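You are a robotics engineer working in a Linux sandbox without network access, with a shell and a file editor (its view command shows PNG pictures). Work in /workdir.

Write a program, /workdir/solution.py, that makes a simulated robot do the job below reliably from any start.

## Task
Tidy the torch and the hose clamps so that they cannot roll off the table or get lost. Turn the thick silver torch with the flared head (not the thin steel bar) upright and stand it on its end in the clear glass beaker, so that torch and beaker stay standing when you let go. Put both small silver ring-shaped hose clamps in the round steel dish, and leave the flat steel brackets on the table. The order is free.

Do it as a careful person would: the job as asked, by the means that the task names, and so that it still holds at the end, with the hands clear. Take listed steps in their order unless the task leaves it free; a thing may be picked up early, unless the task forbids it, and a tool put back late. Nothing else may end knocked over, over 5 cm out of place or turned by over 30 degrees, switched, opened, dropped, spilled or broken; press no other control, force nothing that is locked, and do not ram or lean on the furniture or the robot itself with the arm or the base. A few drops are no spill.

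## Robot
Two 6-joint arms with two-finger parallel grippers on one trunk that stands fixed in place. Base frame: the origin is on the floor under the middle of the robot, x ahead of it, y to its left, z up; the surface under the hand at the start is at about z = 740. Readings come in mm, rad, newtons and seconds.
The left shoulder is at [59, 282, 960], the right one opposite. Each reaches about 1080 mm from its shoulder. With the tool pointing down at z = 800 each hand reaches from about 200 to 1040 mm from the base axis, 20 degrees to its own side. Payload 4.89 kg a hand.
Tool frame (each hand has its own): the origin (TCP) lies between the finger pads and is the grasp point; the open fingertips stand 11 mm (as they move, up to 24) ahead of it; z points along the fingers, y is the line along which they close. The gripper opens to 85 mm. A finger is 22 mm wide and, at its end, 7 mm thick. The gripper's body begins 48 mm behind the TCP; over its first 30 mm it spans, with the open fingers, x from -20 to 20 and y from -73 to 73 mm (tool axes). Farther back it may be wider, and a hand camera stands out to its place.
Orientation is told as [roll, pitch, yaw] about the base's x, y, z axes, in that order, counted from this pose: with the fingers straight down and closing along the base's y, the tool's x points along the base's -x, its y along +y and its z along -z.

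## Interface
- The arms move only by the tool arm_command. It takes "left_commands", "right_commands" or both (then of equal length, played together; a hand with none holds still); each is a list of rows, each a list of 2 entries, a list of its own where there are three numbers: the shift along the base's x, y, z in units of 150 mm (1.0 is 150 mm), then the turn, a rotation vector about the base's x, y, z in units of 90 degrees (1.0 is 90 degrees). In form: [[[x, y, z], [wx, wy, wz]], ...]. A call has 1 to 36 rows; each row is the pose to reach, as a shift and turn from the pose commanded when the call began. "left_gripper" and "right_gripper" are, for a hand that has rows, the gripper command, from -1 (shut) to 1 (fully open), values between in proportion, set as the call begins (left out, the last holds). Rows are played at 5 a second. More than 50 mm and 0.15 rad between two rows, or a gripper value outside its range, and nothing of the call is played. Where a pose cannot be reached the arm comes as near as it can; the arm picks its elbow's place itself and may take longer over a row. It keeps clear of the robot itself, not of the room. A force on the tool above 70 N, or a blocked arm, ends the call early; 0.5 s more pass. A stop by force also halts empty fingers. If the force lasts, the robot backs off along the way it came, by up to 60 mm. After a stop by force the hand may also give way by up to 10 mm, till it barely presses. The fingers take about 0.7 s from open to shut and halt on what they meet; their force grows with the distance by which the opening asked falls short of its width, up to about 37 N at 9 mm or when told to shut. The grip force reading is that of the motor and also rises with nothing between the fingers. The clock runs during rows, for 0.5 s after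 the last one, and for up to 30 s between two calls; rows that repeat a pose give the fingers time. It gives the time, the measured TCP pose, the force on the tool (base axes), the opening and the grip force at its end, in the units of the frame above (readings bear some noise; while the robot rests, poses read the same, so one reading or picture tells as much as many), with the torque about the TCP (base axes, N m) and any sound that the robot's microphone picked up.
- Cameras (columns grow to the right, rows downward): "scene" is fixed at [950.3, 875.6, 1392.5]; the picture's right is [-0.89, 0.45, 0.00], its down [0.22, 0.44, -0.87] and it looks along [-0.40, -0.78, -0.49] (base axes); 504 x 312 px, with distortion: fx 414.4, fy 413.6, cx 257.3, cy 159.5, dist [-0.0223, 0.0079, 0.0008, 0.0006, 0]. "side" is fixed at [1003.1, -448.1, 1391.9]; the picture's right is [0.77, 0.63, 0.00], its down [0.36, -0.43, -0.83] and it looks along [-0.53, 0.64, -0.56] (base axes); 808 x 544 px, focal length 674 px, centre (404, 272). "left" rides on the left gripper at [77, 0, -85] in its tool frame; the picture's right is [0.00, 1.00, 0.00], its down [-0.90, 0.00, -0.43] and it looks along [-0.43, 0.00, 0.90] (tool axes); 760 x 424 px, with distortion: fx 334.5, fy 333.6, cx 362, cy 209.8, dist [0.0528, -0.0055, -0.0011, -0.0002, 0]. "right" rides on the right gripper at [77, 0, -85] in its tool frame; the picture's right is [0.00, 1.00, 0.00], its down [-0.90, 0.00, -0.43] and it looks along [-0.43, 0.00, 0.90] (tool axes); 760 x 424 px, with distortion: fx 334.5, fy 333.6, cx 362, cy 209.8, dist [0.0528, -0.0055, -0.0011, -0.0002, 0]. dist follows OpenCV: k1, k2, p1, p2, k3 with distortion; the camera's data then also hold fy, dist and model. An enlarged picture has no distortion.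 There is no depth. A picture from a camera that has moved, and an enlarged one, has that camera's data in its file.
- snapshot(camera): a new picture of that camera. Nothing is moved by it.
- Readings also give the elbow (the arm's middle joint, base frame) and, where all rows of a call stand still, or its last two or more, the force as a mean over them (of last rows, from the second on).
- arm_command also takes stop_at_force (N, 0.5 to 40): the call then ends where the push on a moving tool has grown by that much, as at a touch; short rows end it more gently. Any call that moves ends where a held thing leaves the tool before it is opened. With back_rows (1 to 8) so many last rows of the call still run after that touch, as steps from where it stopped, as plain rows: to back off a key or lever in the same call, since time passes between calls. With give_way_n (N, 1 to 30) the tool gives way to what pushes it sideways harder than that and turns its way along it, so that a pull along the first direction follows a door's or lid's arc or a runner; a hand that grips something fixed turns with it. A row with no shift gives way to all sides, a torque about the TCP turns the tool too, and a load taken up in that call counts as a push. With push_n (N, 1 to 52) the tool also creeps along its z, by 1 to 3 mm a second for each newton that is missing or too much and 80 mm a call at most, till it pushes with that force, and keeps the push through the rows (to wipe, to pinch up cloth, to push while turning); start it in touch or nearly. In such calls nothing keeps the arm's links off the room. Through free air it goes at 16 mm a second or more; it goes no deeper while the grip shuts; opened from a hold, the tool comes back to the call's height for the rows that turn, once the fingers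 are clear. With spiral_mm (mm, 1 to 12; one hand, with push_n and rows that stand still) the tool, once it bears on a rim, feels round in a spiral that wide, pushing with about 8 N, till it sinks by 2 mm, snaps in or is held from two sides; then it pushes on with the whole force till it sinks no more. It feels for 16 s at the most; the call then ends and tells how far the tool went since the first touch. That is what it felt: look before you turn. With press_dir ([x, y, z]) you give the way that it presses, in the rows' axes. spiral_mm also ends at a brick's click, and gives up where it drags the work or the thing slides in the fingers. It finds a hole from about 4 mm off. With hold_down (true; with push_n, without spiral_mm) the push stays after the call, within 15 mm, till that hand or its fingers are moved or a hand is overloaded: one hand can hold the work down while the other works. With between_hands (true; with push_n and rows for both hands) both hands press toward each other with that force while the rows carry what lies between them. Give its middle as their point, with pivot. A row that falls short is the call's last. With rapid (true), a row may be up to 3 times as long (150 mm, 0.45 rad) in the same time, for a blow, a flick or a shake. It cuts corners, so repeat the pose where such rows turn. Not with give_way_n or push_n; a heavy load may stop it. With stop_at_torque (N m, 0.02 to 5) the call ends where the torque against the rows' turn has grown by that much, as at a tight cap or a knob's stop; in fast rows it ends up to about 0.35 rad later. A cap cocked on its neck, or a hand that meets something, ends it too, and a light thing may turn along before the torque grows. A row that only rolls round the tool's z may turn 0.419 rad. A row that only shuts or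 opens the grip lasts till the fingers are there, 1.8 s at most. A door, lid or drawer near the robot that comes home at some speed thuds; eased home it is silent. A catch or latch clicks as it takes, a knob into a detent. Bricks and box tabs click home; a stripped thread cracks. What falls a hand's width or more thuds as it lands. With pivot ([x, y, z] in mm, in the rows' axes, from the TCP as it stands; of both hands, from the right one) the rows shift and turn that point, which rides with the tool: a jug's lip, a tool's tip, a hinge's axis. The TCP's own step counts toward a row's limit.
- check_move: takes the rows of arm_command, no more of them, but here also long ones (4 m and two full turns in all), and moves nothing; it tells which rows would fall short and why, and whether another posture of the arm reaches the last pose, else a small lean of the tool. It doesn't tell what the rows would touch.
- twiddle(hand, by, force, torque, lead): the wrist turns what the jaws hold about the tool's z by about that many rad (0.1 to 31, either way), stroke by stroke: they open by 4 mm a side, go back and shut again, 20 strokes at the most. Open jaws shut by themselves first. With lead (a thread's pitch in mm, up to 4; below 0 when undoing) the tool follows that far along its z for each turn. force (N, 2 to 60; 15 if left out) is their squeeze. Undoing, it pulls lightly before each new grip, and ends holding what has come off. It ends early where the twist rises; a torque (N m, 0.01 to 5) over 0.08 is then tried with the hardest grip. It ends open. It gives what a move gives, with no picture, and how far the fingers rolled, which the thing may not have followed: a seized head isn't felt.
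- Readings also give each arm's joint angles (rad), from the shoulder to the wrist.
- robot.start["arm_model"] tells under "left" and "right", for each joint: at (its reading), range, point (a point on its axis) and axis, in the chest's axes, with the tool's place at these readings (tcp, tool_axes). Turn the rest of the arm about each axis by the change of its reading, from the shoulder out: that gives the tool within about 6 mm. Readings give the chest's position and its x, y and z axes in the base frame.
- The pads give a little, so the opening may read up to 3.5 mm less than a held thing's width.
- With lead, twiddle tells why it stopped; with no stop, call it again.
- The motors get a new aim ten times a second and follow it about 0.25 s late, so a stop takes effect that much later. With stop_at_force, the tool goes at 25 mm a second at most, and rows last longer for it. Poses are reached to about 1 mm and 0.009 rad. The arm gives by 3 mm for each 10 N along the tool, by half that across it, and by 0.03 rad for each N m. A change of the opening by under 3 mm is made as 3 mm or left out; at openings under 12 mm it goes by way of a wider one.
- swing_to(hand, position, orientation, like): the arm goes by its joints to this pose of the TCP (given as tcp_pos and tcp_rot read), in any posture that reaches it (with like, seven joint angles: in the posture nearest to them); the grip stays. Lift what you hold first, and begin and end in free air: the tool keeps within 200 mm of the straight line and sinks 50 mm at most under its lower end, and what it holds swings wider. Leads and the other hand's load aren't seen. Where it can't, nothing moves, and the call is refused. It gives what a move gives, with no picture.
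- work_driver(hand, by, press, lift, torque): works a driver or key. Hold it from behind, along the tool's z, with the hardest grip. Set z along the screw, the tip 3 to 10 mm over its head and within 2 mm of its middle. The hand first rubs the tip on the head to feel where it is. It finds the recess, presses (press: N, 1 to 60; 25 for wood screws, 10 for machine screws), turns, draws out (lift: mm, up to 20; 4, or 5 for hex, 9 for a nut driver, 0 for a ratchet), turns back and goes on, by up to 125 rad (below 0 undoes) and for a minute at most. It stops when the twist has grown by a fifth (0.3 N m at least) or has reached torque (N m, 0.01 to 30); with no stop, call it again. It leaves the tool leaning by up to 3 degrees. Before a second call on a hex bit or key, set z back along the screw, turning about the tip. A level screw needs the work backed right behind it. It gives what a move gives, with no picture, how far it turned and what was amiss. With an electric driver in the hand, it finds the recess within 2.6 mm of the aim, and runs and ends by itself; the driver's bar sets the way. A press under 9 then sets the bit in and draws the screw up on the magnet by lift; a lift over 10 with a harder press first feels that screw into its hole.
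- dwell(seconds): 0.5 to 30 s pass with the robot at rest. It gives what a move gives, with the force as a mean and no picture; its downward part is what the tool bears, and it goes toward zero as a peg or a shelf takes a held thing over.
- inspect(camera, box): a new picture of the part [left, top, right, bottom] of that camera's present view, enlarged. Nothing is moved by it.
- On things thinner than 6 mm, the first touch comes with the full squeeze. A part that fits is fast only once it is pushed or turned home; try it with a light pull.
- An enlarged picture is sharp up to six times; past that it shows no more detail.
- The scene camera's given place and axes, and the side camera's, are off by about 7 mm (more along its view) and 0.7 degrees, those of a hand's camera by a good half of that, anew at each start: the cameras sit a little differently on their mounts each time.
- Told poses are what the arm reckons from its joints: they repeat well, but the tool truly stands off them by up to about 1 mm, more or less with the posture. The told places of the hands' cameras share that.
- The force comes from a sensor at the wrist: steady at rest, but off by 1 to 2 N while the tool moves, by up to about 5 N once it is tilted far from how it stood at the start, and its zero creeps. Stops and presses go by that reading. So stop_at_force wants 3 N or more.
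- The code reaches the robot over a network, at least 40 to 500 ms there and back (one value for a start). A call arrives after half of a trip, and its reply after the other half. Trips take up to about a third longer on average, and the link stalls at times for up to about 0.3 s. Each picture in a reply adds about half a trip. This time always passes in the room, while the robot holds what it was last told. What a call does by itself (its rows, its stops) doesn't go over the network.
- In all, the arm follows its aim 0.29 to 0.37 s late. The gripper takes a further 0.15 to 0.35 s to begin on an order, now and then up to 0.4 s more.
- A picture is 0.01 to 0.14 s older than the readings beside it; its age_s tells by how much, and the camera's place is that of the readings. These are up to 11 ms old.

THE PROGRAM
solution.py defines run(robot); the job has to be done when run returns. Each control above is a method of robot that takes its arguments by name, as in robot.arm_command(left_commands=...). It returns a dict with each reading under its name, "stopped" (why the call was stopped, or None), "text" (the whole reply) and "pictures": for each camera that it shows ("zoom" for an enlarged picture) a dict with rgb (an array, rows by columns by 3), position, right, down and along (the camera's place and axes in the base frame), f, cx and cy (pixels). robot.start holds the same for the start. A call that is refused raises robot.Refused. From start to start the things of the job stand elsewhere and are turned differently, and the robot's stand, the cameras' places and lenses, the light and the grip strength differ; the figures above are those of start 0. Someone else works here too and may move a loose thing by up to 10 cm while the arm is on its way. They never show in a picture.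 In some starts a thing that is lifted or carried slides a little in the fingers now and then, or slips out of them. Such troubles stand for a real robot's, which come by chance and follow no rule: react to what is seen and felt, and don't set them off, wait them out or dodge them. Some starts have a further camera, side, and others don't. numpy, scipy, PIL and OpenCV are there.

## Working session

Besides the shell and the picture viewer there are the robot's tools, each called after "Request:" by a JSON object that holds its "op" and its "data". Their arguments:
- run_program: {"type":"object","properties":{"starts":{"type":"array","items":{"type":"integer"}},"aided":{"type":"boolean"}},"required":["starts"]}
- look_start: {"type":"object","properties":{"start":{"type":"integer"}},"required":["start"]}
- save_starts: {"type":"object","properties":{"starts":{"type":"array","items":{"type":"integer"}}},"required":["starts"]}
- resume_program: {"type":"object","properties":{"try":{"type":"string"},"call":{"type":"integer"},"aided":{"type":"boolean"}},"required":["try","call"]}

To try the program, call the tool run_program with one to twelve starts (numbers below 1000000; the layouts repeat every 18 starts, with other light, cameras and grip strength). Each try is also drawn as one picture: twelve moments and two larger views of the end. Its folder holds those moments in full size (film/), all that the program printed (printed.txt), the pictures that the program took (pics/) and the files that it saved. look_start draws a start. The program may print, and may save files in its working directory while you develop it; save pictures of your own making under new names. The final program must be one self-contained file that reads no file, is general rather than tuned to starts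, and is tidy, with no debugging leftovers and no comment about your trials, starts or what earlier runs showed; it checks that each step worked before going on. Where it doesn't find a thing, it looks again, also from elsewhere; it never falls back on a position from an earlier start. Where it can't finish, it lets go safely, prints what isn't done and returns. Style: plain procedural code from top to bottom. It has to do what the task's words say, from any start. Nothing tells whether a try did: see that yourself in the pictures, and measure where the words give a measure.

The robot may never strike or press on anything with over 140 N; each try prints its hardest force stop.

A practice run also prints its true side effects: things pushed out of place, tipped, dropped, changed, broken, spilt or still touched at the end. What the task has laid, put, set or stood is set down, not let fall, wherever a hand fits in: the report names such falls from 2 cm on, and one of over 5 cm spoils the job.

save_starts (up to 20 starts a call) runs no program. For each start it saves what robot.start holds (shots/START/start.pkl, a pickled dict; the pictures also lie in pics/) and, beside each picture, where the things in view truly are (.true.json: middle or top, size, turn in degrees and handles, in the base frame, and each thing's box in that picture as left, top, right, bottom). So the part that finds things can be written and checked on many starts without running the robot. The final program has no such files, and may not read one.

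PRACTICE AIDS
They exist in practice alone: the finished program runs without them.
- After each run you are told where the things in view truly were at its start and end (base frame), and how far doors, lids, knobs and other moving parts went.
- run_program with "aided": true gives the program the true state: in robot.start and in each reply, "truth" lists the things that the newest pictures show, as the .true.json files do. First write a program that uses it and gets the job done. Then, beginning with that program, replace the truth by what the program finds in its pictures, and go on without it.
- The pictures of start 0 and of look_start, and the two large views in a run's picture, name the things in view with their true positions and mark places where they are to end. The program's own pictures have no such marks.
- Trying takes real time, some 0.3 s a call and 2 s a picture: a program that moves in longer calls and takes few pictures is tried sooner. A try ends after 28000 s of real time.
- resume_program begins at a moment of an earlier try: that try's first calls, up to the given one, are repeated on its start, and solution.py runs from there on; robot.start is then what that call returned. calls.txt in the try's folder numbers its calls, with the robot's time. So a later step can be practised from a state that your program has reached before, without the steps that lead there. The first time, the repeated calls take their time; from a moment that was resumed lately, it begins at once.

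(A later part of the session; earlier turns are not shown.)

Request:
{"op": "run_program", "data": {"starts": [200000,201801,203602,205403,207204,209005,210806,212607,214408]}}

```text
start 200000: the program ran to its end; ended at 459 s after 232 calls; force stops 0; side effects: none; picture: runs/013_start200000/film.png
truly, at the start (base frame, mm): torch middle [494.0, -77.0, 762.0], turned 37.0 degrees; measuring beaker middle [408.0, -215.0, 787.0], turned -54.0 degrees; hose clamp middle [869.0, 254.0, 750.0], turned -90.0 degrees; parts dish middle [508.0, 373.0, 761.0], turned 157.0 degrees; hose clamp middle [899.0, 189.0, 750.0], turned -90.0 degrees; plus key middle [716.0, 246.0, 785.0], slid to -0.0 (shut 0.0, open 2.0); power key middle [703.0, 244.0, 771.0], slid to -0.0 (shut 0.0, open 2.0); minus key middle [690.0, 243.0, 757.0], slid to -0.0 (shut 0.0, open 2.0); handlebar display middle [733.0, 219.0, 767.0], turned -90.0 degrees; display lead middle [723.0, 339.0, 752.0]; extension bar middle [435.0, 90.0, 749.0], turned 0.0 degrees; throttle grip middle [804.0, 331.0, 760.0], turned to -0.0 degrees (shut 0.0, open 65.0); zip slider middle [758.0, 113.0, 765.0], slid to 0.0 (shut 0.0, open 197.0)
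truly, at the end (base frame, mm): torch middle [409.0, -217.0, 826.0], turned 126.0 degrees; measuring beaker middle [408.0, -215.0, 787.0], turned -54.0 degrees; hose clamp middle [485.0, 350.0, 760.0], turned -109.0 degrees; parts dish middle [508.0, 373.0, 761.0], turned 157.0 degrees; hose clamp middle [513.0, 395.0, 760.0], turned -91.0 degrees; right clamp screw middle [506.0, 377.0, 760.0], turned to 0.4 degrees (shut 0.0, open 360.0); right clamp band middle [534.0, 398.0, 760.0], turned to 0.0 degrees (shut 0.0, open 15.0); left clamp screw middle [473.0, 335.0, 760.0], turned to 0.4 degrees (shut 0.0, open 360.0); left clamp band middle [505.0, 347.0, 760.0], turned to 0.0 degrees (shut 0.0, open 15.0)
truly, parts that move: plus key slides from 0 (shut) to 2 (open) mm: -0 at the start, -0 to -0 on the way, -0 at the end; power key slides from 0 (shut) to 2 (open) mm: -0 at the start, -0 to -0 on the way, -0 at the end; minus key slides from 0 (shut) to 2 (open) mm: -0 at the start, -0 to -0 on the way, -0 at the end; throttle grip turns from 0 (shut) to 65 (open) degrees: -0 at the start, -0 to -0 on the way, -0 at the end; zip slider slides from 0 (shut) to 197 (open) mm: 0 at the start, 0 to 0 on the way, 0 at the end; left clamp screw turns from 0 (shut) to 360 (open) degrees: 0 at the start, 0 to 0.4 on the way, 0.4 at the end; left clamp band turns from 0 (shut) to 15 (open) degrees: -0 at the start, -0 to -0 on the way, 0 at the end; right clamp screw turns from 0 (shut) to 360 (open) degrees: -0 at the start, -0 to 0.4 on the way, 0.4 at the end
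The left hand lost its load, 115 mm above the table.
Done: both hose clamps lie in the dish and the torch stands in the beaker.

start 201801: the program ran to its end; ended at 236 s after 126 calls; force stops 0; side effects: none; picture: runs/013_start201801/film.png
truly, at the start (base frame, mm): torch middle [459.0, -161.0, 762.0], turned -22.0 degrees; measuring beaker middle [590.0, -281.0, 787.0], turned -82.0 degrees; hose clamp middle [869.0, 254.0, 750.0], turned -90.0 degrees; parts dish middle [521.0, 275.0, 761.0], turned -159.0 degrees; hose clamp middle [899.0, 189.0, 750.0], turned -90.0 degrees; plus key middle [716.0, 246.0, 785.0], slid to -0.0 (shut 0.0, open 2.0); power key middle [703.0, 244.0, 771.0], slid to -0.0 (shut 0.0, open 2.0); minus key middle [690.0, 242.0, 757.0], slid to -0.0 (shut 0.0, open 2.0); handlebar display middle [733.0, 219.0, 767.0], turned -90.0 degrees; display lead middle [723.0, 339.0, 752.0]; throttle grip middle [805.0, 331.0, 760.0], turned to -0.0 degrees (shut 0.0, open 65.0); extension bar middle [500.0, 44.0, 749.0], turned 0.0 degrees; zip slider middle [758.0, 113.0, 765.0], slid to 0.0 (shut 0.0, open 197.0); twist throttle middle [880.0, 335.0, 761.0], turned -78.0 degrees; left clamp screw middle [863.0, 235.0, 750.0], turned to 0.0 degrees (shut 0.0, open 360.0); torque arm middle [878.0, 265.0, 742.0], turned -90.0 degrees
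truly, at the end (base frame, mm): torch middle [590.0, -283.0, 826.0], turned 114.0 degrees; measuring beaker middle [590.0, -281.0, 787.0], turned -82.0 degrees; hose clamp middle [506.0, 247.0, 760.0], turned -96.0 degrees; parts dish middle [521.0, 275.0, 761.0], turned -159.0 degrees; hose clamp middle [527.0, 300.0, 760.0], turned -94.0 degrees; right clamp band middle [547.0, 302.0, 760.0], turned to 0.0 degrees (shut 0.0, open 15.0); right clamp screw middle [519.0, 282.0, 760.0], turned to 0.3 degrees (shut 0.0, open 360.0); left clamp band middle [526.0, 248.0, 760.0], turned to 0.0 degrees (shut 0.0, open 15.0); left clamp screw middle [497.0, 229.0, 760.0], turned to 0.3 degrees (shut 0.0, open 360.0)
truly, parts that move: plus key slides from 0 (shut) to 2 (open) mm: -0 at the start, -0 to -0 on the way, -0 at the end; power key slides from 0 (shut) to 2 (open) mm: -0 at the start, -0 to -0 on the way, -0 at the end; minus key slides from 0 (shut) to 2 (open) mm: -0 at the start, -0 to -0 on the way, -0 at the end; throttle grip turns from 0 (shut) to 65 (open) degrees: -0 at the start, -0 to -0 on the way, -0 at the end; zip slider slides from 0 (shut) to 197 (open) mm: 0 at the start, 0 to 0 on the way, 0 at the end; left clamp screw turns from 0 (shut) to 360 (open) degrees: 0 at the start, 0 to 0.3 on the way, 0.3 at the end; left clamp band turns from 0 (shut) to 15 (open) degrees: -0 at the start, -0 to -0 on the way, 0 at the end; right clamp screw turns from 0 (shut) to 360 (open) degrees: -0 at the start, -0 to 0.3 on the way, 0.3 at the end
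Done: both hose clamps lie in the dish and the torch stands in the beaker.

start 203602: the program ran to its end; ended at 258 s after 125 calls; force stops 0; side effects: none; picture: runs/013_start203602/film.png
truly, at the start (base frame, mm): torch middle [590.0, -206.0, 762.0], turned 87.0 degrees; measuring beaker middle [434.0, -528.0, 787.0], turned 7.0 degrees; hose clamp middle [919.0, 204.0, 750.0], turned -90.0 degrees; parts dish middle [530.0, 185.0, 761.0], turned 107.0 degrees; hose clamp middle [949.0, 139.0, 750.0], turned -90.0 degrees; extension bar middle [550.0, -6.0, 749.0], turned 0.0 degrees; plus key middle [766.0, 196.0, 785.0], slid to -0.0 (shut 0.0, open 2.0)
truly, at the end (base frame, mm): torch middle [435.0, -527.0, 826.0], turned -82.0 degrees; measuring beaker middle [434.0, -528.0, 787.0], turned 7.0 degrees; hose clamp middle [536.0, 209.0, 760.0], turned -93.0 degrees; parts dish middle [530.0, 185.0, 761.0], turned 107.0 degrees; hose clamp middle [513.0, 169.0, 760.0], turned -138.0 degrees; left clamp band middle [556.0, 211.0, 760.0], turned to 0.0 degrees (shut 0.0, open 15.0)
truly, parts that move: plus key slides from 0 (shut) to 2 (open) mm: -0 at the start, -0 to -0 on the way, -0 at the end; power key slides from 0 (shut) to 2 (open) mm: -0 at the start, -0 to -0 on the way, -0 at the end; minus key slides from 0 (shut) to 2 (open) mm: -0 at the start, -0 to -0 on the way, -0 at the end; throttle grip turns from 0 (shut) to 65 (open) degrees: -0 at the start, -0 to -0 on the way, -0 at the end; zip slider slides from 0 (shut) to 197 (open) mm: 0 at the start, 0 to 0 on the way, 0 at the end; left clamp band turns from 0 (shut) to 15 (open) degrees: -0 at the start, -0 to -0 on the way, 0 at the end; left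 clamp screw turns from 0 (shut) to 360 (open) degrees: 0 at the start, 0 to 0.3 on the way, 0.3 at the end; cut-off lever turns from 0 (shut) to 26 (open) degrees: -0 at the start, -0 to -0 on the way, -0 at the end
Done: both hose clamps lie in the dish and the torch stands in the beaker.

start 205403: the program ran to its end; ended at 262 s after 128 calls; force stops 0; side effects: none; picture: runs/013_start205403/film.png
truly, at the start (base frame, mm): torch middle [597.0, -91.0, 762.0], turned 30.0 degrees; measuring beaker middle [610.0, -238.0, 787.0], turned 11.0 degrees; hose clamp middle [869.0, 304.0, 750.0], turned -90.0 degrees; parts dish middle [410.0, 348.0, 761.0], turned 82.0 degrees; hose clamp middle [899.0, 239.0, 750.0], turned -90.0 degrees; extension bar middle [500.0, 207.0, 749.0], turned 0.0 degrees; plus key middle [716.0, 296.0, 785.0], slid to -0.0 (shut 0.0, open 2.0); power key middle [703.0, 294.0, 771.0], slid to -0.0 (shut 0.0, open 2.0); minus key middle [690.0, 293.0, 757.0], slid to -0.0 (shut 0.0, open 2.0); handlebar display middle [733.0, 269.0, 767.0], turned -90.0 degrees; display lead middle [723.0, 389.0, 752.0]
truly, at the end (base frame, mm): torch middle [612.0, -237.0, 826.0], turned -96.0 degrees; measuring beaker middle [610.0, -238.0, 787.0], turned 11.0 degrees; hose clamp middle [396.0, 320.0, 760.0], turned -100.0 degrees; parts dish middle [410.0, 348.0, 761.0], turned 82.0 degrees; hose clamp middle [418.0, 372.0, 760.0], turned -90.0 degrees; right clamp band middle [438.0, 375.0, 760.0], turned to 0.0 degrees (shut 0.0, open 15.0); right clamp screw middle [411.0, 353.0, 760.0], turned to 0.3 degrees (shut 0.0, open 360.0); left clamp band middle [417.0, 319.0, 760.0], turned to 0.0 degrees (shut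 0.0, open 15.0); left clamp screw middle [387.0, 303.0, 760.0], turned to 0.3 degrees (shut 0.0, open 360.0); extension bar middle [500.0, 207.0, 749.0], turned 0.0 degrees
truly, parts that move: plus key slides from 0 (shut) to 2 (open) mm: -0 at the start, -0 to -0 on the way, -0 at the end; power key slides from 0 (shut) to 2 (open) mm: -0 at the start, -0 to -0 on the way, -0 at the end; minus key slides from 0 (shut) to 2 (open) mm: -0 at the start, -0 to -0 on the way, -0 at the end; zip slider slides from 0 (shut) to 197 (open) mm: 0 at the start, 0 to 0 on the way, 0 at the end; throttle grip turns from 0 (shut) to 65 (open) degrees: -0 at the start, -0 to -0 on the way, -0 at the end; left clamp screw turns from 0 (shut) to 360 (open) degrees: 0 at the start, 0 to 0.3 on the way, 0.3 at the end; case lid turns from 0 (shut) to 170 (open) degrees: -0 at the start, -0 to -0 on the way, -0 at the end; left clamp band turns from 0 (shut) to 15 (open) degrees: -0 at the start, -0 to -0 on the way, 0 at the end
Done: both hose clamps lie in the dish and the torch stands in the beaker.

start 207204: the program ran to its end; ended at 287 s after 157 calls; force stops 0; side effects: none; picture: runs/013_start207204/film.png
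truly, at the start (base frame, mm): torch middle [573.0, -164.0, 762.0], turned -34.0 degrees; measuring beaker middle [477.0, -596.0, 787.0], turned 113.0 degrees; hose clamp middle [869.0, 304.0, 750.0], turned -90.0 degrees; parts dish middle [473.0, 91.0, 761.0], turned 20.0 degrees; hose clamp middle [899.0, 239.0, 750.0], turned -90.0 degrees; plus key middle [716.0, 296.0, 785.0], slid to -0.0 (shut 0.0, open 2.0); handlebar display middle [733.0, 269.0, 767.0], turned -90.0 degrees; power key middle [703.0, 294.0, 771.0], slid to -0.0 (shut 0.0, open 2.0); zip slider middle [758.0, 163.0, 765.0], slid to 0.0 (shut 0.0, open 197.0); minus key middle [690.0, 292.0, 757.0], slid to -0.0 (shut 0.0, open 2.0); case lid middle [868.0, 88.0, 780.0], turned to -0.0 degrees (shut 0.0, open 170.0); display lead middle [723.0, 389.0, 752.0]; throttle grip middle [805.0, 381.0, 760.0], turned to -0.0 degrees (shut 0.0, open 65.0); left clamp screw middle [863.0, 285.0, 750.0], turned to 0.0 degrees (shut 0.0, open 360.0); zip case middle [868.0, 88.0, 754.0], turned -78.0 degrees; extension bar middle [500.0, -52.0, 749.0], turned 0.0 degrees
truly, at the end (base frame, mm): torch middle [476.0, -596.0, 826.0], turned 69.0 degrees; measuring beaker middle [477.0, -596.0, 787.0], turned 113.0 degrees; hose clamp middle [451.0, 66.0, 760.0], turned -99.0 degrees; parts dish middle [473.0, 91.0, 761.0], turned 20.0 degrees; hose clamp middle [478.0, 113.0, 760.0], turned -91.0 degrees
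truly, parts that move: plus key slides from 0 (shut) to 2 (open) mm: -0 at the start, -0 to -0 on the way, -0 at the end; power key slides from 0 (shut) to 2 (open) mm: -0 at the start, -0 to -0 on the way, -0 at the end; zip slider slides from 0 (shut) to 197 (open) mm: 0 at the start, 0 to 0 on the way, 0 at the end; minus key slides from 0 (shut) to 2 (open) mm: -0 at the start, -0 to -0 on the way, -0 at the end; case lid turns from 0 (shut) to 170 (open) degrees: -0 at the start, -0 to -0 on the way, -0 at the end; throttle grip turns from 0 (shut) to 65 (open) degrees: -0 at the start, -0 to -0 on the way, -0 at the end; left clamp screw turns from 0 (shut) to 360 (open) degrees: 0 at the start, 0 to 0.4 on the way, 0.4 at the end; right clamp screw turns from 0 (shut) to 360 (open) degrees: -0 at the start, -0 to 0.3 on the way, 0.3 at the end
The left hand lost its load, 75 mm above the table.
The left hand lost its load, 88 mm above the table.
Done: both hose clamps lie in the dish and the torch stands in the beaker.

start 209005: the program ran to its end; ended at 243 s after 129 calls; force stops 0; side effects: none; picture: runs/013_start209005/film.png
truly, at the start (base frame, mm): torch middle [554.0, 76.0, 762.0], turned 171.0 degrees; measuring beaker middle [542.0, -58.0, 787.0], turned -32.0 degrees; hose clamp middle [819.0, 304.0, 750.0], turned -90.0 degrees; parts dish middle [468.0, 648.0, 761.0], turned 110.0 degrees; hose clamp middle [849.0, 239.0, 750.0], turned -90.0 degrees; zip slider middle [708.0, 163.0, 765.0], slid to 0.0 (shut 0.0, open 197.0); case lid middle [818.0, 88.0, 780.0], turned to -0.0 degrees (shut 0.0, open 170.0); extension bar middle [450.0, 293.0, 749.0], turned 0.0 degrees; display lead middle [673.0, 389.0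, 752.0]; plus key middle [666.0, 296.0, 785.0], slid to -0.0 (shut 0.0, open 2.0); power key middle [653.0, 294.0, 771.0], slid to -0.0 (shut 0.0, open 2.0); zip case middle [818.0, 88.0, 754.0], turned -78.0 degrees; minus key middle [640.0, 292.0, 757.0], slid to -0.0 (shut 0.0, open 2.0)
truly, at the end (base frame, mm): torch middle [543.0, -59.0, 826.0], turned -6.0 degrees; measuring beaker middle [542.0, -58.0, 787.0], turned -32.0 degrees; hose clamp middle [447.0, 624.0, 760.0], turned -114.0 degrees; parts dish middle [468.0, 648.0, 761.0], turned 110.0 degrees; hose clamp middle [475.0, 671.0, 760.0], turned -92.0 degrees; left clamp band middle [466.0, 619.0, 760.0], turned to 0.0 degrees (shut 0.0, open 15.0); extension bar middle [450.0, 293.0, 749.0], turned 0.0 degrees; right clamp band middle [495.0, 673.0, 760.0], turned to 0.0 degrees (shut 0.0, open 15.0); plus key middle [666.0, 296.0, 785.0], slid to -0.0 (shut 0.0, open 2.0); display lead middle [673.0, 389.0, 752.0]; power key middle [653.0, 294.0, 771.0], slid to -0.0 (shut 0.0, open 2.0); minus key middle [640.0, 292.0, 757.0], slid to -0.0 (shut 0.0, open 2.0)
truly, parts that move: zip slider slides from 0 (shut) to 197 (open) mm: 0 at the start, 0 to 0 on the way, 0 at the end; case lid turns from 0 (shut) to 170 (open) degrees: -0 at the start, -0 to -0 on the way, -0 at the end; plus key slides from 0 (shut) to 2 (open) mm: -0 at the start, -0 to -0 on the way, -0 at the end; power key slides from 0 (shut) to 2 (open) mm: -0 at the start, -0 to -0 on the way, -0 at the end; minus key slides from 0 (shut) to 2 (open) mm: -0 at the start, -0 to -0 on the way, -0 at the end; throttle grip turns from 0 (shut) to 65 (open) degrees: -0 at the start, -0 to -0 on the way, -0 at the end; left clamp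 screw turns from 0 (shut) to 360 (open) degrees: 0 at the start, 0 to 0.3 on the way, 0.3 at the end; left clamp band turns from 0 (shut) to 15 (open) degrees: -0 at the start, -0 to -0 on the way, 0 at the end
Done: both hose clamps lie in the dish and the torch stands in the beaker.

start 210806: the program ran to its end; ended at 267 s after 130 calls; force stops 0; side effects: none; picture: runs/013_start210806/film.png
truly, at the start (base frame, mm): torch middle [583.0, 62.0, 762.0], turned 66.0 degrees; measuring beaker middle [526.0, -305.0, 787.0], turned 98.0 degrees; hose clamp middle [869.0, 254.0, 750.0], turned -90.0 degrees; parts dish middle [526.0, 486.0, 761.0], turned 132.0 degrees; hose clamp middle [899.0, 189.0, 750.0], turned -90.0 degrees; extension bar middle [500.0, 241.0, 749.0], turned 0.0 degrees; plus key middle [716.0, 246.0, 785.0], slid to -0.0 (shut 0.0, open 2.0); power key middle [703.0, 244.0, 771.0], slid to -0.0 (shut 0.0, open 2.0); minus key middle [690.0, 243.0, 757.0], slid to -0.0 (shut 0.0, open 2.0); display lead middle [723.0, 339.0, 752.0]; handlebar display middle [733.0, 219.0, 767.0], turned -90.0 degrees
truly, at the end (base frame, mm): torch middle [526.0, -303.0, 826.0], turned -67.0 degrees; measuring beaker middle [526.0, -305.0, 787.0], turned 98.0 degrees; hose clamp middle [504.0, 463.0, 760.0], turned -115.0 degrees; parts dish middle [526.0, 486.0, 761.0], turned 133.0 degrees; hose clamp middle [532.0, 509.0, 760.0], turned -94.0 degrees; left clamp screw middle [490.0, 449.0, 760.0], turned to 0.3 degrees (shut 0.0, open 360.0); left clamp band middle [523.0, 457.0, 760.0], turned to 0.0 degrees (shut 0.0, open 15.0); right clamp screw middle [524.0, 491.0, 760.0], turned to 0.3 degrees (shut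 0.0, open 360.0); right clamp band middle [552.0, 511.0, 760.0], turned to 0.0 degrees (shut 0.0, open 15.0); extension bar middle [500.0, 241.0, 749.0], turned 0.0 degrees
truly, parts that move: plus key slides from 0 (shut) to 2 (open) mm: -0 at the start, -0 to -0 on the way, -0 at the end; power key slides from 0 (shut) to 2 (open) mm: -0 at the start, -0 to -0 on the way, -0 at the end; minus key slides from 0 (shut) to 2 (open) mm: -0 at the start, -0 to -0 on the way, -0 at the end; zip slider slides from 0 (shut) to 197 (open) mm: 0 at the start, 0 to 0 on the way, 0 at the end; throttle grip turns from 0 (shut) to 65 (open) degrees: -0 at the start, -0 to -0 on the way, -0 at the end; left clamp screw turns from 0 (shut) to 360 (open) degrees: 0 at the start, 0 to 0.3 on the way, 0.3 at the end; left clamp band turns from 0 (shut) to 15 (open) degrees: -0 at the start, -0 to -0 on the way, 0 at the end; right clamp screw turns from 0 (shut) to 360 (open) degrees: -0 at the start, -0 to 0.3 on the way, 0.3 at the end
Done: both hose clamps lie in the dish and the torch stands in the beaker.

start 212607: the program ran to its end; ended at 282 s after 137 calls; force stops 0; side effects: none; picture: runs/013_start212607/film.png
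truly, at the start (base frame, mm): torch middle [492.0, 52.0, 762.0], turned 133.0 degrees; measuring beaker middle [498.0, -109.0, 787.0], turned -161.0 degrees; hose clamp middle [869.0, 204.0, 750.0], turned -90.0 degrees; parts dish middle [480.0, 476.0, 761.0], turned 116.0 degrees; hose clamp middle [899.0, 139.0, 750.0], turned -90.0 degrees; plus key middle [716.0, 196.0, 785.0], slid to -0.0 (shut 0.0, open 2.0); display lead middle [723.0, 289.0, 752.0]; power key middle [703.0, 194.0, 771.0], slid to -0.0 (shut 0.0, open 2.0); minus key middle [690.0, 193.0, 757.0], slid to -0.0 (shut 0.0, open 2.0); extension bar middle [500.0, 218.0, 749.0], turned 0.0 degrees; throttle grip middle [804.0, 281.0, 760.0], turned to -0.0 degrees (shut 0.0, open 65.0); handlebar display middle [733.0, 169.0, 767.0], turned -90.0 degrees
truly, at the end (base frame, mm): torch middle [496.0, -111.0, 826.0], turned -87.0 degrees; measuring beaker middle [498.0, -109.0, 787.0], turned -161.0 degrees; hose clamp middle [470.0, 447.0, 760.0], turned -136.0 degrees; parts dish middle [480.0, 476.0, 761.0], turned 116.0 degrees; hose clamp middle [486.0, 499.0, 760.0], turned -91.0 degrees; left clamp band middle [459.0, 464.0, 760.0], turned to 0.0 degrees (shut 0.0, open 15.0); left clamp screw middle [462.0, 429.0, 760.0], turned to 0.4 degrees (shut 0.0, open 360.0); right clamp band middle [506.0, 502.0, 760.0], turned to 0.0 degrees (shut 0.0, open 15.0); extension bar middle [500.0, 218.0, 749.0], turned 0.0 degrees
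truly, parts that move: plus key slides from 0 (shut) to 2 (open) mm: -0 at the start, -0 to -0 on the way, -0 at the end; power key slides from 0 (shut) to 2 (open) mm: -0 at the start, -0 to -0 on the way, -0 at the end; minus key slides from 0 (shut) to 2 (open) mm: -0 at the start, -0 to -0 on the way, -0 at the end; throttle grip turns from 0 (shut) to 65 (open) degrees: -0 at the start, -0 to -0 on the way, -0 at the end; zip slider slides from 0 (shut) to 197 (open) mm: 0 at the start, 0 to 0 on the way, 0 at the end; left clamp screw turns from 0 (shut) to 360 (open) degrees: 0 at the start, 0 to 0.4 on the way, 0.4 at the end; left clamp band turns from 0 (shut) to 15 (open) degrees: -0 at the start, -0 to -0 on the way, 0 at the end; cut-off lever turns from 0 (shut) to 26 (open) degrees: -0 at the start, -0 to -0 on the way, -0 at the end
The left hand lost its load, 117 mm above the table.
Done: both hose clamps lie in the dish and the torch stands in the beaker.

start 214408: the program ran to its end; ended at 331 s after 157 calls; force stops 0; side effects: none; picture: runs/013_start214408/film.png
truly, at the start (base frame, mm): torch middle [638.0, 48.0, 762.0], turned 106.0 degrees; measuring beaker middle [475.0, -132.0, 787.0], turned 88.0 degrees; hose clamp middle [869.0, 254.0, 750.0], turned -90.0 degrees; parts dish middle [512.0, 407.0, 761.0], turned -36.0 degrees; hose clamp middle [899.0, 189.0, 750.0], turned -90.0 degrees; display lead middle [723.0, 339.0, 752.0]; extension bar middle [500.0, 140.0, 749.0], turned 0.0 degrees; plus key middle [716.0, 246.0, 785.0], slid to -0.0 (shut 0.0, open 2.0); power key middle [703.0, 244.0, 771.0], slid to -0.0 (shut 0.0, open 2.0); minus key middle [690.0, 242.0, 757.0], slid to -0.0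 (shut 0.0, open 2.0); zip slider middle [758.0, 113.0, 765.0], slid to 0.0 (shut 0.0, open 197.0); handlebar display middle [733.0, 219.0, 767.0], turned -90.0 degrees; throttle grip middle [805.0, 331.0, 760.0], turned to -0.0 degrees (shut 0.0, open 65.0); case lid middle [868.0, 38.0, 780.0], turned to -0.0 degrees (shut 0.0, open 170.0)
truly, at the end (base frame, mm): torch middle [474.0, -131.0, 826.0], turned -84.0 degrees; measuring beaker middle [475.0, -132.0, 787.0], turned 88.0 degrees; hose clamp middle [491.0, 385.0, 760.0], turned -117.0 degrees; parts dish middle [512.0, 407.0, 761.0], turned -36.0 degrees; hose clamp middle [518.0, 428.0, 760.0], turned -92.0 degrees; right clamp screw middle [511.0, 410.0, 760.0], turned to 0.4 degrees (shut 0.0, open 360.0); left clamp screw middle [477.0, 371.0, 760.0], turned to 0.4 degrees (shut 0.0, open 360.0); right clamp band middle [539.0, 430.0, 760.0], turned to 0.0 degrees (shut 0.0, open 15.0); left clamp band middle [510.0, 378.0, 760.0], turned to 0.0 degrees (shut 0.0, open 15.0)
truly, parts that move: plus key slides from 0 (shut) to 2 (open) mm: -0 at the start, -0 to -0 on the way, -0 at the end; power key slides from 0 (shut) to 2 (open) mm: -0 at the start, -0 to -0 on the way, -0 at the end; minus key slides from 0 (shut) to 2 (open) mm: -0 at the start, -0 to -0 on the way, -0 at the end; zip slider slides from 0 (shut) to 197 (open) mm: 0 at the start, 0 to 0 on the way, 0 at the end; throttle grip turns from 0 (shut) to 65 (open) degrees: -0 at the start, -0 to -0 on the way, -0 at the end; case lid turns from 0 (shut) to 170 (open) degrees: -0 at the start, -0 to -0 on the way, -0 at the end; left clamp screw turns from 0 (shut) to 360 (open) degrees: 0 at the start, 0 to 0.4 on the way, 0.4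 at the end; left clamp band turns from 0 (shut) to 15 (open) degrees: -0 at the start, -0 to -0 on the way, 0 at the end
The right hand lost its load, 83 mm above the table.
The right hand lost its load, 108 mm above the table.
Done: both hose clamps lie in the dish and the torch stands in the beaker.
```

Request:
{"op": "run_program", "data": {"starts": [216209,218010,219811,221612,223413,225214,227015,228816,230617]}}

```text
start 216209: the program ran to its end; ended at 273 s after 133 calls; force stops 0; side effects: none; picture: runs/014_start216209/film.png
truly, at the start (base frame, mm): torch middle [593.0, -33.0, 762.0], turned 141.0 degrees; measuring beaker middle [396.0, -208.0, 787.0], turned 154.0 degrees; hose clamp middle [869.0, 304.0, 750.0], turned -90.0 degrees; parts dish middle [528.0, 560.0, 761.0], turned 109.0 degrees; hose clamp middle [899.0, 239.0, 750.0], turned -90.0 degrees; display lead middle [723.0, 389.0, 752.0]; plus key middle [716.0, 296.0, 785.0], slid to -0.0 (shut 0.0, open 2.0); power key middle [703.0, 294.0, 771.0], slid to -0.0 (shut 0.0, open 2.0); minus key middle [690.0, 292.0, 757.0], slid to -0.0 (shut 0.0, open 2.0); throttle grip middle [805.0, 381.0, 760.0], turned to -0.0 degrees (shut 0.0, open 65.0); handlebar display middle [733.0, 269.0, 767.0], turned -90.0 degrees; twist throttle middle [880.0, 385.0, 761.0], turned -78.0 degrees; extension bar middle [500.0, 221.0, 749.0], turned 0.0 degrees; throttle lead middle [864.0, 602.0, 744.0]; torque arm middle [878.0, 315.0, 742.0], turned -90.0 degrees; left clamp screw middle [863.0, 285.0, 750.0], turned to 0.0 degrees (shut 0.0, open 360.0)
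truly, at the end (base frame, mm): torch middle [391.0, -209.0, 826.0], turned -44.0 degrees; measuring beaker middle [396.0, -208.0, 787.0], turned 154.0 degrees; hose clamp middle [513.0, 532.0, 760.0], turned -99.0 degrees; parts dish middle [528.0, 560.0, 761.0], turned 109.0 degrees; hose clamp middle [535.0, 585.0, 760.0], turned -92.0 degrees; left clamp screw middle [504.0, 514.0, 760.0], turned to 0.3 degrees (shut 0.0, open 360.0); left clamp band middle [533.0, 531.0, 760.0], turned to 0.0 degrees (shut 0.0, open 15.0); right clamp screw middle [527.0, 566.0, 760.0], turned to 0.3 degrees (shut 0.0, open 360.0); right clamp band middle [555.0, 587.0, 760.0], turned to 0.0 degrees (shut 0.0, open 15.0); extension bar middle [500.0, 221.0, 749.0], turned 0.0 degrees
truly, parts that move: plus key slides from 0 (shut) to 2 (open) mm: -0 at the start, -0 to -0 on the way, -0 at the end; power key slides from 0 (shut) to 2 (open) mm: -0 at the start, -0 to -0 on the way, -0 at the end; minus key slides from 0 (shut) to 2 (open) mm: -0 at the start, -0 to -0 on the way, -0 at the end; throttle grip turns from 0 (shut) to 65 (open) degrees: -0 at the start, -0 to -0 on the way, -0 at the end; left clamp screw turns from 0 (shut) to 360 (open) degrees: 0 at the start, 0 to 0.3 on the way, 0.3 at the end; zip slider slides from 0 (shut) to 197 (open) mm: 0 at the start, 0 to 0 on the way, 0 at the end; case lid turns from 0 (shut) to 170 (open) degrees: -0 at the start, -0 to -0 on the way, -0 at the end; left clamp band turns from 0 (shut) to 15 (open) degrees: -0 at the start, -0 to -0 on the way, 0 at the end
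Done: both hose clamps lie in the dish and the torch stands in the beaker.

start 218010: the program ran to its end; ended at 345 s after 185 calls; force stops 0; side effects: none; picture: runs/014_start218010/film.png
truly, at the start (base frame, mm): torch middle [648.0, -240.0, 762.0], turned -156.0 degrees; measuring beaker middle [614.0, -485.0, 787.0], turned 40.0 degrees; hose clamp middle [919.0, 204.0, 750.0], turned -90.0 degrees; parts dish middle [518.0, 90.0, 761.0], turned -52.0 degrees; hose clamp middle [949.0, 139.0, 750.0], turned -90.0 degrees; plus key middle [766.0, 196.0, 785.0], slid to -0.0 (shut 0.0, open 2.0); power key middle [753.0, 194.0, 771.0], slid to -0.0 (shut 0.0, open 2.0); minus key middle [740.0, 192.0, 757.0], slid to -0.0 (shut 0.0, open 2.0); handlebar display middle [783.0, 169.0, 767.0], turned -90.0 degrees; extension bar middle [550.0, -79.0, 749.0], turned 0.0 degrees; zip slider middle [808.0, 63.0, 765.0], slid to 0.0 (shut 0.0, open 197.0); display lead middle [773.0, 289.0, 752.0]
truly, at the end (base frame, mm): torch middle [615.0, -484.0, 826.0], turned 101.0 degrees; measuring beaker middle [614.0, -485.0, 787.0], turned 40.0 degrees; hose clamp middle [525.0, 112.0, 760.0], turned -96.0 degrees; parts dish middle [518.0, 90.0, 761.0], turned -52.0 degrees; hose clamp middle [504.0, 56.0, 760.0], turned -13.0 degrees
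truly, parts that move: plus key slides from 0 (shut) to 2 (open) mm: -0 at the start, -0 to -0 on the way, -0 at the end; power key slides from 0 (shut) to 2 (open) mm: -0 at the start, -0 to -0 on the way, -0 at the end; minus key slides from 0 (shut) to 2 (open) mm: -0 at the start, -0 to -0 on the way, -0 at the end; zip slider slides from 0 (shut) to 197 (open) mm: 0 at the start, 0 to 0 on the way, 0 at the end; throttle grip turns from 0 (shut) to 65 (open) degrees: -0 at the start, -0 to -0 on the way, -0 at the end; left clamp band turns from 0 (shut) to 15 (open) degrees: -0 at the start, -0 to -0 on the way, 0 at the end; left clamp screw turns from 0 (shut) to 360 (open) degrees: 0 at the start, 0 to 0.3 on the way, 0.3 at the end; cut-off lever turns from 0 (shut) to 26 (open) degrees: -0 at the start, -0 to -0 on the way, -0 at the end
The left hand lost its load, 120 mm above the table.
The right hand lost its load, 115 mm above the table.
Done: both hose clamps lie in the dish and the torch stands in the beaker.

start 219811: the program ran to its end; ended at 418 s after 242 calls; force stops 0; side effects: hose clamp was dropped, not set down; hose clamp was let fall 10 cm into its place; picture: runs/014_start219811/film.png
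truly, at the start (base frame, mm): torch middle [623.0, -160.0, 762.0], turned 114.0 degrees; measuring beaker middle [449.0, -227.0, 787.0], turned -145.0 degrees; hose clamp middle [869.0, 304.0, 750.0], turned -90.0 degrees; parts dish middle [499.0, 412.0, 761.0], turned 13.0 degrees; hose clamp middle [899.0, 239.0, 750.0], turned -90.0 degrees; extension bar middle [440.0, 140.0, 749.0], turned 0.0 degrees; plus key middle [716.0, 296.0, 785.0], slid to -0.0 (shut 0.0, open 2.0); power key middle [703.0, 294.0, 771.0], slid to -0.0 (shut 0.0, open 2.0); minus key middle [690.0, 292.0, 757.0], slid to -0.0 (shut 0.0, open 2.0)
truly, at the end (base frame, mm): torch middle [449.0, -225.0, 826.0], turned -84.0 degrees; measuring beaker middle [449.0, -227.0, 787.0], turned -145.0 degrees; hose clamp middle [512.0, 434.0, 760.0], turned -108.0 degrees; parts dish middle [499.0, 412.0, 761.0], turned 13.0 degrees; hose clamp middle [758.0, 300.0, 758.0], turned 39.0 degrees; left clamp screw middle [500.0, 418.0, 760.0], turned to 0.4 degrees (shut 0.0, open 360.0); left clamp band middle [532.0, 430.0, 760.0], turned to 0.0 degrees (shut 0.0, open 15.0)
truly, parts that move: plus key slides from 0 (shut) to 2 (open) mm: -0 at the start, -0 to -0 on the way, -0 at the end; power key slides from 0 (shut) to 2 (open) mm: -0 at the start, -0 to -0 on the way, -0 at the end; minus key slides from 0 (shut) to 2 (open) mm: -0 at the start, -0 to -0 on the way, -0 at the end; zip slider slides from 0 (shut) to 197 (open) mm: 0 at the start, 0 to 0 on the way, 0 at the end; throttle grip turns from 0 (shut) to 65 (open) degrees: -0 at the start, -0 to -0 on the way, -0 at the end; left clamp screw turns from 0 (shut) to 360 (open) degrees: 0 at the start, 0 to 0.4 on the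 way, 0.4 at the end; case lid turns from 0 (shut) to 170 (open) degrees: -0 at the start, -0 to -0 on the way, -0 at the end; left clamp band turns from 0 (shut) to 15 (open) degrees: -0 at the start, -0 to -0 on the way, 0 at the end
The left hand lost its load, 100 mm above the table.
The left hand lost its load, 116 mm above the table.
The left hand lost its load, 87 mm above the table.
The left hand lost its load, 65 mm above the table.
The left hand lost its load, 140 mm above the table.
Not done: only 1 of the 2 hose clamps could be seen in the dish.

start 221612: the program ran to its end; ended at 279 s after 137 calls; force stops 0; side effects: none; picture: runs/014_start221612/film.png
truly, at the start (base frame, mm): torch middle [414.0, -16.0, 762.0], turned -38.0 degrees; measuring beaker middle [552.0, -348.0, 787.0], turned -8.0 degrees; hose clamp middle [819.0, 254.0, 750.0], turned -90.0 degrees; parts dish middle [511.0, 409.0, 761.0], turned -98.0 degrees; hose clamp middle [849.0, 189.0, 750.0], turned -90.0 degrees; plus key middle [666.0, 246.0, 785.0], slid to -0.0 (shut 0.0, open 2.0); display lead middle [673.0, 339.0, 752.0]; power key middle [653.0, 244.0, 771.0], slid to -0.0 (shut 0.0, open 2.0); zip slider middle [708.0, 113.0, 765.0], slid to 0.0 (shut 0.0, open 197.0); throttle grip middle [755.0, 331.0, 760.0], turned to -0.0 degrees (shut 0.0, open 65.0); minus key middle [640.0, 242.0, 757.0], slid to -0.0 (shut 0.0, open 2.0); case lid middle [818.0, 38.0, 780.0], turned to -0.0 degrees (shut 0.0, open 170.0); extension bar middle [450.0, 147.0, 749.0], turned 0.0 degrees; handlebar display middle [683.0, 219.0, 767.0], turned -90.0 degrees; twist throttle middle [830.0, 335.0, 761.0], turned -78.0 degrees; zip case middle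 [818.0, 38.0, 754.0], turned -78.0 degrees
truly, at the end (base frame, mm): torch middle [555.0, -344.0, 826.0], turned -170.0 degrees; measuring beaker middle [552.0, -348.0, 787.0], turned -8.0 degrees; hose clamp middle [495.0, 381.0, 760.0], turned -99.0 degrees; parts dish middle [511.0, 409.0, 761.0], turned -98.0 degrees; hose clamp middle [516.0, 432.0, 760.0], turned -93.0 degrees; right clamp screw middle [508.0, 414.0, 760.0], turned to 0.3 degrees (shut 0.0, open 360.0); right clamp band middle [536.0, 435.0, 760.0], turned to 0.0 degrees (shut 0.0, open 15.0); left clamp screw middle [485.0, 363.0, 760.0], turned to 0.3 degrees (shut 0.0, open 360.0); left clamp band middle [515.0, 380.0, 760.0], turned to 0.0 degrees (shut 0.0, open 15.0); display lead middle [673.0, 339.0, 752.0]; plus key middle [666.0, 246.0, 785.0], slid to -0.0 (shut 0.0, open 2.0)
truly, parts that move: plus key slides from 0 (shut) to 2 (open) mm: -0 at the start, -0 to -0 on the way, -0 at the end; power key slides from 0 (shut) to 2 (open) mm: -0 at the start, -0 to -0 on the way, -0 at the end; zip slider slides from 0 (shut) to 197 (open) mm: 0 at the start, 0 to 0 on the way, 0 at the end; throttle grip turns from 0 (shut) to 65 (open) degrees: -0 at the start, -0 to -0 on the way, -0 at the end; minus key slides from 0 (shut) to 2 (open) mm: -0 at the start, -0 to -0 on the way, -0 at the end; case lid turns from 0 (shut) to 170 (open) degrees: -0 at the start, -0 to -0 on the way, -0 at the end; left clamp screw turns from 0 (shut) to 360 (open) degrees: 0 at the start, 0 to 0.3 on the way, 0.3 at the end; left clamp band turns from 0 (shut) to 15 (open) degrees: -0 at the start, -0 to -0 on the way, 0 at the end
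Done: both hose clamps lie in the dish and the torch stands in the beaker.

start 223413: the program ran to its end; ended at 296 s after 135 calls; force stops 0; side effects: none; picture: runs/014_start223413/film.png
truly, at the start (base frame, mm): torch middle [484.0, -193.0, 762.0], turned -75.0 degrees; measuring beaker middle [410.0, -368.0, 787.0], turned -16.0 degrees; hose clamp middle [819.0, 254.0, 750.0], turned -90.0 degrees; parts dish middle [395.0, 137.0, 761.0], turned 133.0 degrees; hose clamp middle [849.0, 189.0, 750.0], turned -90.0 degrees; plus key middle [666.0, 246.0, 785.0], slid to -0.0 (shut 0.0, open 2.0); power key middle [653.0, 244.0, 771.0], slid to -0.0 (shut 0.0, open 2.0); handlebar display middle [683.0, 219.0, 767.0], turned -90.0 degrees; minus key middle [640.0, 242.0, 757.0], slid to -0.0 (shut 0.0, open 2.0); display lead middle [673.0, 339.0, 752.0]; throttle grip middle [755.0, 331.0, 760.0], turned to -0.0 degrees (shut 0.0, open 65.0); extension bar middle [450.0, -9.0, 749.0], turned 0.0 degrees; twist throttle middle [830.0, 335.0, 761.0], turned -78.0 degrees; zip slider middle [708.0, 113.0, 765.0], slid to 0.0 (shut 0.0, open 197.0); left clamp screw middle [813.0, 235.0, 750.0], turned to 0.0 degrees (shut 0.0, open 360.0); torque arm middle [828.0, 265.0, 742.0], turned -90.0 degrees
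truly, at the end (base frame, mm): torch middle [413.0, -368.0, 826.0], turned 135.0 degrees; measuring beaker middle [410.0, -368.0, 787.0], turned -16.0 degrees; hose clamp middle [381.0, 108.0, 760.0], turned -100.0 degrees; parts dish middle [395.0, 137.0, 761.0], turned 133.0 degrees; hose clamp middle [395.0, 163.0, 760.0], turned -91.0 degrees; display lead middle [673.0, 339.0, 752.0]; plus key middle [666.0, 246.0, 785.0], slid to -0.0 (shut 0.0, open 2.0); right clamp band middle [415.0, 165.0, 760.0], turned to 0.0 degrees (shut 0.0, open 15.0)
truly, parts that move: plus key slides from 0 (shut) to 2 (open) mm: -0 at the start, -0 to -0 on the way, -0 at the end; power key slides from 0 (shut) to 2 (open) mm: -0 at the start, -0 to -0 on the way, -0 at the end; minus key slides from 0 (shut) to 2 (open) mm: -0 at the start, -0 to -0 on the way, -0 at the end; throttle grip turns from 0 (shut) to 65 (open) degrees: -0 at the start, -0 to -0 on the way, -0 at the end; zip slider slides from 0 (shut) to 197 (open) mm: 0 at the start, 0 to 0 on the way, 0 at the end; left clamp screw turns from 0 (shut) to 360 (open) degrees: 0 at the start, 0 to 0.4 on the way, 0.4 at the end; left clamp band turns from 0 (shut) to 15 (open) degrees: -0 at the start, -0 to -0 on the way, 0 at the end; right clamp screw turns from 0 (shut) to 360 (open) degrees: -0 at the start, -0 to 0.4 on the way, 0.4 at the end
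Done: both hose clamps lie in the dish and the torch stands in the beaker.

start 225214: the program ran to its end; ended at 280 s after 142 calls; force stops 0; side effects: none; picture: runs/014_start225214/film.png
truly, at the start (base frame, mm): torch middle [411.0, 62.0, 762.0], turned 104.0 degrees; measuring beaker middle [470.0, -231.0, 787.0], turned 117.0 degrees; hose clamp middle [819.0, 254.0, 750.0], turned -90.0 degrees; parts dish middle [365.0, 427.0, 761.0], turned 11.0 degrees; hose clamp middle [849.0, 189.0, 750.0], turned -90.0 degrees; zip slider middle [708.0, 113.0, 765.0], slid to 0.0 (shut 0.0, open 197.0); case lid middle [818.0, 38.0, 780.0], turned to -0.0 degrees (shut 0.0, open 170.0); handlebar display middle [683.0, 219.0, 767.0], turned -90.0 degrees; plus key middle [666.0, 246.0, 785.0], slid to -0.0 (shut 0.0, open 2.0); power key middle [653.0, 244.0, 771.0], slid to -0.0 (shut 0.0, open 2.0); extension bar middle [450.0, 201.0, 749.0], turned 0.0 degrees; zip case middle [818.0, 38.0, 754.0], turned -78.0 degrees; minus key middle [640.0, 242.0, 757.0], slid to -0.0 (shut 0.0, open 2.0); display lead middle [673.0, 339.0, 752.0]
truly, at the end (base frame, mm): torch middle [469.0, -228.0, 826.0], turned -86.0 degrees; measuring beaker middle [470.0, -231.0, 787.0], turned 117.0 degrees; hose clamp middle [359.0, 403.0, 760.0], turned -112.0 degrees; parts dish middle [365.0, 427.0, 761.0], turned 11.0 degrees; hose clamp middle [366.0, 453.0, 760.0], turned -88.0 degrees; right clamp band middle [386.0, 456.0, 760.0], turned to 0.0 degrees (shut 0.0, open 15.0); right clamp screw middle [359.0, 434.0, 760.0], turned to 0.4 degrees (shut 0.0, open 360.0); left clamp band middle [379.0, 399.0, 760.0], turned to 0.0 degrees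 (shut 0.0, open 15.0); left clamp screw middle [346.0, 389.0, 760.0], turned to 0.3 degrees (shut 0.0, open 360.0); extension bar middle [450.0, 201.0, 749.0], turned 0.0 degrees; display lead middle [673.0, 339.0, 752.0]; plus key middle [666.0, 246.0, 785.0], slid to -0.0 (shut 0.0, open 2.0)
truly, parts that move: zip slider slides from 0 (shut) to 197 (open) mm: 0 at the start, 0 to 0 on the way, 0 at the end; case lid turns from 0 (shut) to 170 (open) degrees: -0 at the start, -0 to -0 on the way, -0 at the end; plus key slides from 0 (shut) to 2 (open) mm: -0 at the start, -0 to -0 on the way, -0 at the end; power key slides from 0 (shut) to 2 (open) mm: -0 at the start, -0 to -0 on the way, -0 at the end; minus key slides from 0 (shut) to 2 (open) mm: -0 at the start, -0 to -0 on the way, -0 at the end; throttle grip turns from 0 (shut) to 65 (open) degrees: -0 at the start, -0 to -0 on the way, -0 at the end; left clamp screw turns from 0 (shut) to 360 (open) degrees: 0 at the start, 0 to 0.3 on the way, 0.3 at the end; left clamp band turns from 0 (shut) to 15 (open) degrees: -0 at the start, -0 to -0 on the way, 0 at the end
The left hand lost its load, 78 mm above the table.
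Done: both hose clamps lie in the dish and the torch stands in the beaker.

start 227015: the program ran to its end; ended at 234 s after 125 calls; force stops 0; side effects: none; picture: runs/014_start227015/film.png
truly, at the start (base frame, mm): torch middle [461.0, -105.0, 762.0], turned 81.0 degrees; measuring beaker middle [625.0, -276.0, 787.0], turned -132.0 degrees; hose clamp middle [869.0, 254.0, 750.0], turned -90.0 degrees; parts dish middle [422.0, 395.0, 761.0], turned 162.0 degrees; hose clamp middle [899.0, 189.0, 750.0], turned -90.0 degrees; plus key middle [716.0, 246.0, 785.0], slid to -0.0 (shut 0.0, open 2.0); power key middle [703.0, 244.0, 771.0], slid to -0.0 (shut 0.0, open 2.0); extension bar middle [500.0, 60.0, 749.0], turned 0.0 degrees; minus key middle [690.0, 243.0, 757.0], slid to -0.0 (shut 0.0, open 2.0)
truly, at the end (base frame, mm): torch middle [624.0, -276.0, 826.0], turned -96.0 degrees; measuring beaker middle [625.0, -276.0, 787.0], turned -132.0 degrees; hose clamp middle [406.0, 367.0, 760.0], turned -99.0 degrees; parts dish middle [422.0, 395.0, 761.0], turned 162.0 degrees; hose clamp middle [428.0, 420.0, 760.0], turned -95.0 degrees; right clamp band middle [448.0, 421.0, 760.0], turned to 0.0 degrees (shut 0.0, open 15.0); left clamp band middle [427.0, 367.0, 760.0], turned to 0.0 degrees (shut 0.0, open 15.0)
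truly, parts that move: plus key slides from 0 (shut) to 2 (open) mm: -0 at the start, -0 to -0 on the way, -0 at the end; power key slides from 0 (shut) to 2 (open) mm: -0 at the start, -0 to -0 on the way, -0 at the end; minus key slides from 0 (shut) to 2 (open) mm: -0 at the start, -0 to -0 on the way, -0 at the end; zip slider slides from 0 (shut) to 197 (open) mm: 0 at the start, 0 to 0 on the way, 0 at the end; throttle grip turns from 0 (shut) to 65 (open) degrees: -0 at the start, -0 to -0 on the way, -0 at the end; left clamp screw turns from 0 (shut) to 360 (open) degrees: 0 at the start, 0 to 0.3 on the way, 0.3 at the end; left clamp band turns from 0 (shut) to 15 (open) degrees: -0 at the start, -0 to -0 on the way, 0 at the end; right clamp screw turns from 0 (shut) to 360 (open) degrees: -0 at the start, -0 to 0.3 on the way, 0.3 at the end
Done: both hose clamps lie in the dish and the torch stands in the beaker.

start 228816: the program ran to its end; ended at 289 s after 149 calls; force stops 0; side effects: none; picture: runs/014_start228816/film.png
truly, at the start (base frame, mm): torch middle [410.0, 0.0, 762.0], turned -133.0 degrees; measuring beaker middle [591.0, 59.0, 787.0], turned -114.0 degrees; hose clamp middle [869.0, 204.0, 750.0], turned -90.0 degrees; parts dish middle [520.0, 365.0, 761.0], turned 143.0 degrees; hose clamp middle [899.0, 139.0, 750.0], turned -90.0 degrees; extension bar middle [500.0, 162.0, 749.0], turned 0.0 degrees; zip slider middle [758.0, 63.0, 765.0], slid to 0.0 (shut 0.0, open 197.0)
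truly, at the end (base frame, mm): torch middle [589.0, 56.0, 826.0], turned 6.0 degrees; measuring beaker middle [591.0, 59.0, 787.0], turned -114.0 degrees; hose clamp middle [520.0, 391.0, 760.0], turned -96.0 degrees; parts dish middle [520.0, 365.0, 761.0], turned 143.0 degrees; hose clamp middle [506.0, 340.0, 760.0], turned -93.0 degrees; left clamp screw middle [512.0, 373.0, 760.0], turned to 0.3 degrees (shut 0.0, open 360.0); left clamp band middle [541.0, 392.0, 760.0], turned to 0.0 degrees (shut 0.0, open 15.0); right clamp band middle [526.0, 342.0, 760.0], turned to 0.0 degrees (shut 0.0, open 15.0); right clamp screw middle [498.0, 322.0, 760.0], turned to 0.4 degrees (shut 0.0, open 360.0)
truly, parts that move: zip slider slides from 0 (shut) to 197 (open) mm: 0 at the start, 0 to 0 on the way, 0 at the end; plus key slides from 0 (shut) to 2 (open) mm: -0 at the start, -0 to -0 on the way, -0 at the end; power key slides from 0 (shut) to 2 (open) mm: -0 at the start, -0 to -0 on the way, -0 at the end; minus key slides from 0 (shut) to 2 (open) mm: -0 at the start, -0 to -0 on the way, -0 at the end; throttle grip turns from 0 (shut) to 65 (open) degrees: -0 at the start, -0 to -0 on the way, -0 at the end; left clamp screw turns from 0 (shut) to 360 (open) degrees: 0 at the start, 0 to 0.3 on the way, 0.3 at the end; left clamp band turns from 0 (shut) to 15 (open) degrees: -0 at the start, -0 to -0 on the way, 0 at the end; cut-off lever turns from 0 (shut) to 26 (open) degrees: -0 at the start, -0 to -0 on the way, -0 at the end
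The left hand lost its load, 78 mm above the table.
The left hand lost its load, 109 mm above the table.
Done: both hose clamps lie in the dish and the torch stands in the beaker.

start 230617: the program ran to its end; ended at 229 s after 124 calls; force stops 0; side effects: none; picture: runs/014_start230617/film.png
truly, at the start (base frame, mm): torch middle [603.0, -420.0, 762.0], turned -103.0 degrees; measuring beaker middle [522.0, -611.0, 787.0], turned 43.0 degrees; hose clamp middle [869.0, 204.0, 750.0], turned -90.0 degrees; parts dish middle [480.0, 222.0, 761.0], turned 20.0 degrees; hose clamp middle [899.0, 139.0, 750.0], turned -90.0 degrees; plus key middle [716.0, 196.0, 785.0], slid to -0.0 (shut 0.0, open 2.0); power key middle [703.0, 194.0, 771.0], slid to -0.0 (shut 0.0, open 2.0); handlebar display middle [733.0, 169.0, 767.0], turned -90.0 degrees; minus key middle [690.0, 192.0, 757.0], slid to -0.0 (shut 0.0, open 2.0); display lead middle [723.0, 289.0, 752.0]; zip slider middle [758.0, 63.0, 765.0], slid to 0.0 (shut 0.0, open 197.0); throttle grip middle [805.0, 281.0, 760.0], turned to -0.0 degrees (shut 0.0, open 65.0); left clamp screw middle [863.0, 185.0, 750.0], turned to 0.0 degrees (shut 0.0, open 360.0); torque arm middle [878.0, 215.0, 742.0], turned -90.0 degrees; twist throttle middle [880.0, 285.0, 761.0], turned -78.0 degrees; left clamp band middle [889.0, 207.0, 750.0], turned to -0.0 degrees (shut 0.0, open 15.0)
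truly, at the end (base frame, mm): torch middle [523.0, -611.0, 826.0], turned 84.0 degrees; measuring beaker middle [522.0, -611.0, 787.0], turned 43.0 degrees; hose clamp middle [459.0, 200.0, 760.0], turned -113.0 degrees; parts dish middle [480.0, 222.0, 761.0], turned 20.0 degrees; hose clamp middle [487.0, 245.0, 760.0], turned -92.0 degrees; right clamp band middle [507.0, 248.0, 760.0], turned to 0.0 degrees (shut 0.0, open 15.0); right clamp screw middle [480.0, 227.0, 760.0], turned to 0.3 degrees (shut 0.0, open 360.0); left clamp band middle [479.0, 195.0, 760.0], turned to 0.0 degrees (shut 0.0, open 15.0); left clamp screw middle [446.0, 185.0, 760.0], turned to 0.3 degrees (shut 0.0, open 360.0)
truly, parts that move: plus key slides from 0 (shut) to 2 (open) mm: -0 at the start, -0 to -0 on the way, -0 at the end; power key slides from 0 (shut) to 2 (open) mm: -0 at the start, -0 to -0 on the way, -0 at the end; minus key slides from 0 (shut) to 2 (open) mm: -0 at the start, -0 to -0 on the way, -0 at the end; zip slider slides from 0 (shut) to 197 (open) mm: 0 at the start, 0 to 0 on the way, 0 at the end; throttle grip turns from 0 (shut) to 65 (open) degrees: -0 at the start, -0 to -0 on the way, -0 at the end; left clamp screw turns from 0 (shut) to 360 (open) degrees: 0 at the start, 0 to 0.3 on the way, 0.3 at the end; left clamp band turns from 0 (shut) to 15 (open) degrees: -0 at the start, -0 to -0 on the way, 0 at the end; cut-off lever turns from 0 (shut) to 26 (open) degrees: -0 at the start, -0 to -0 on the way, -0 at the end
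Done: both hose clamps lie in the dish and the torch stands in the beaker.
```

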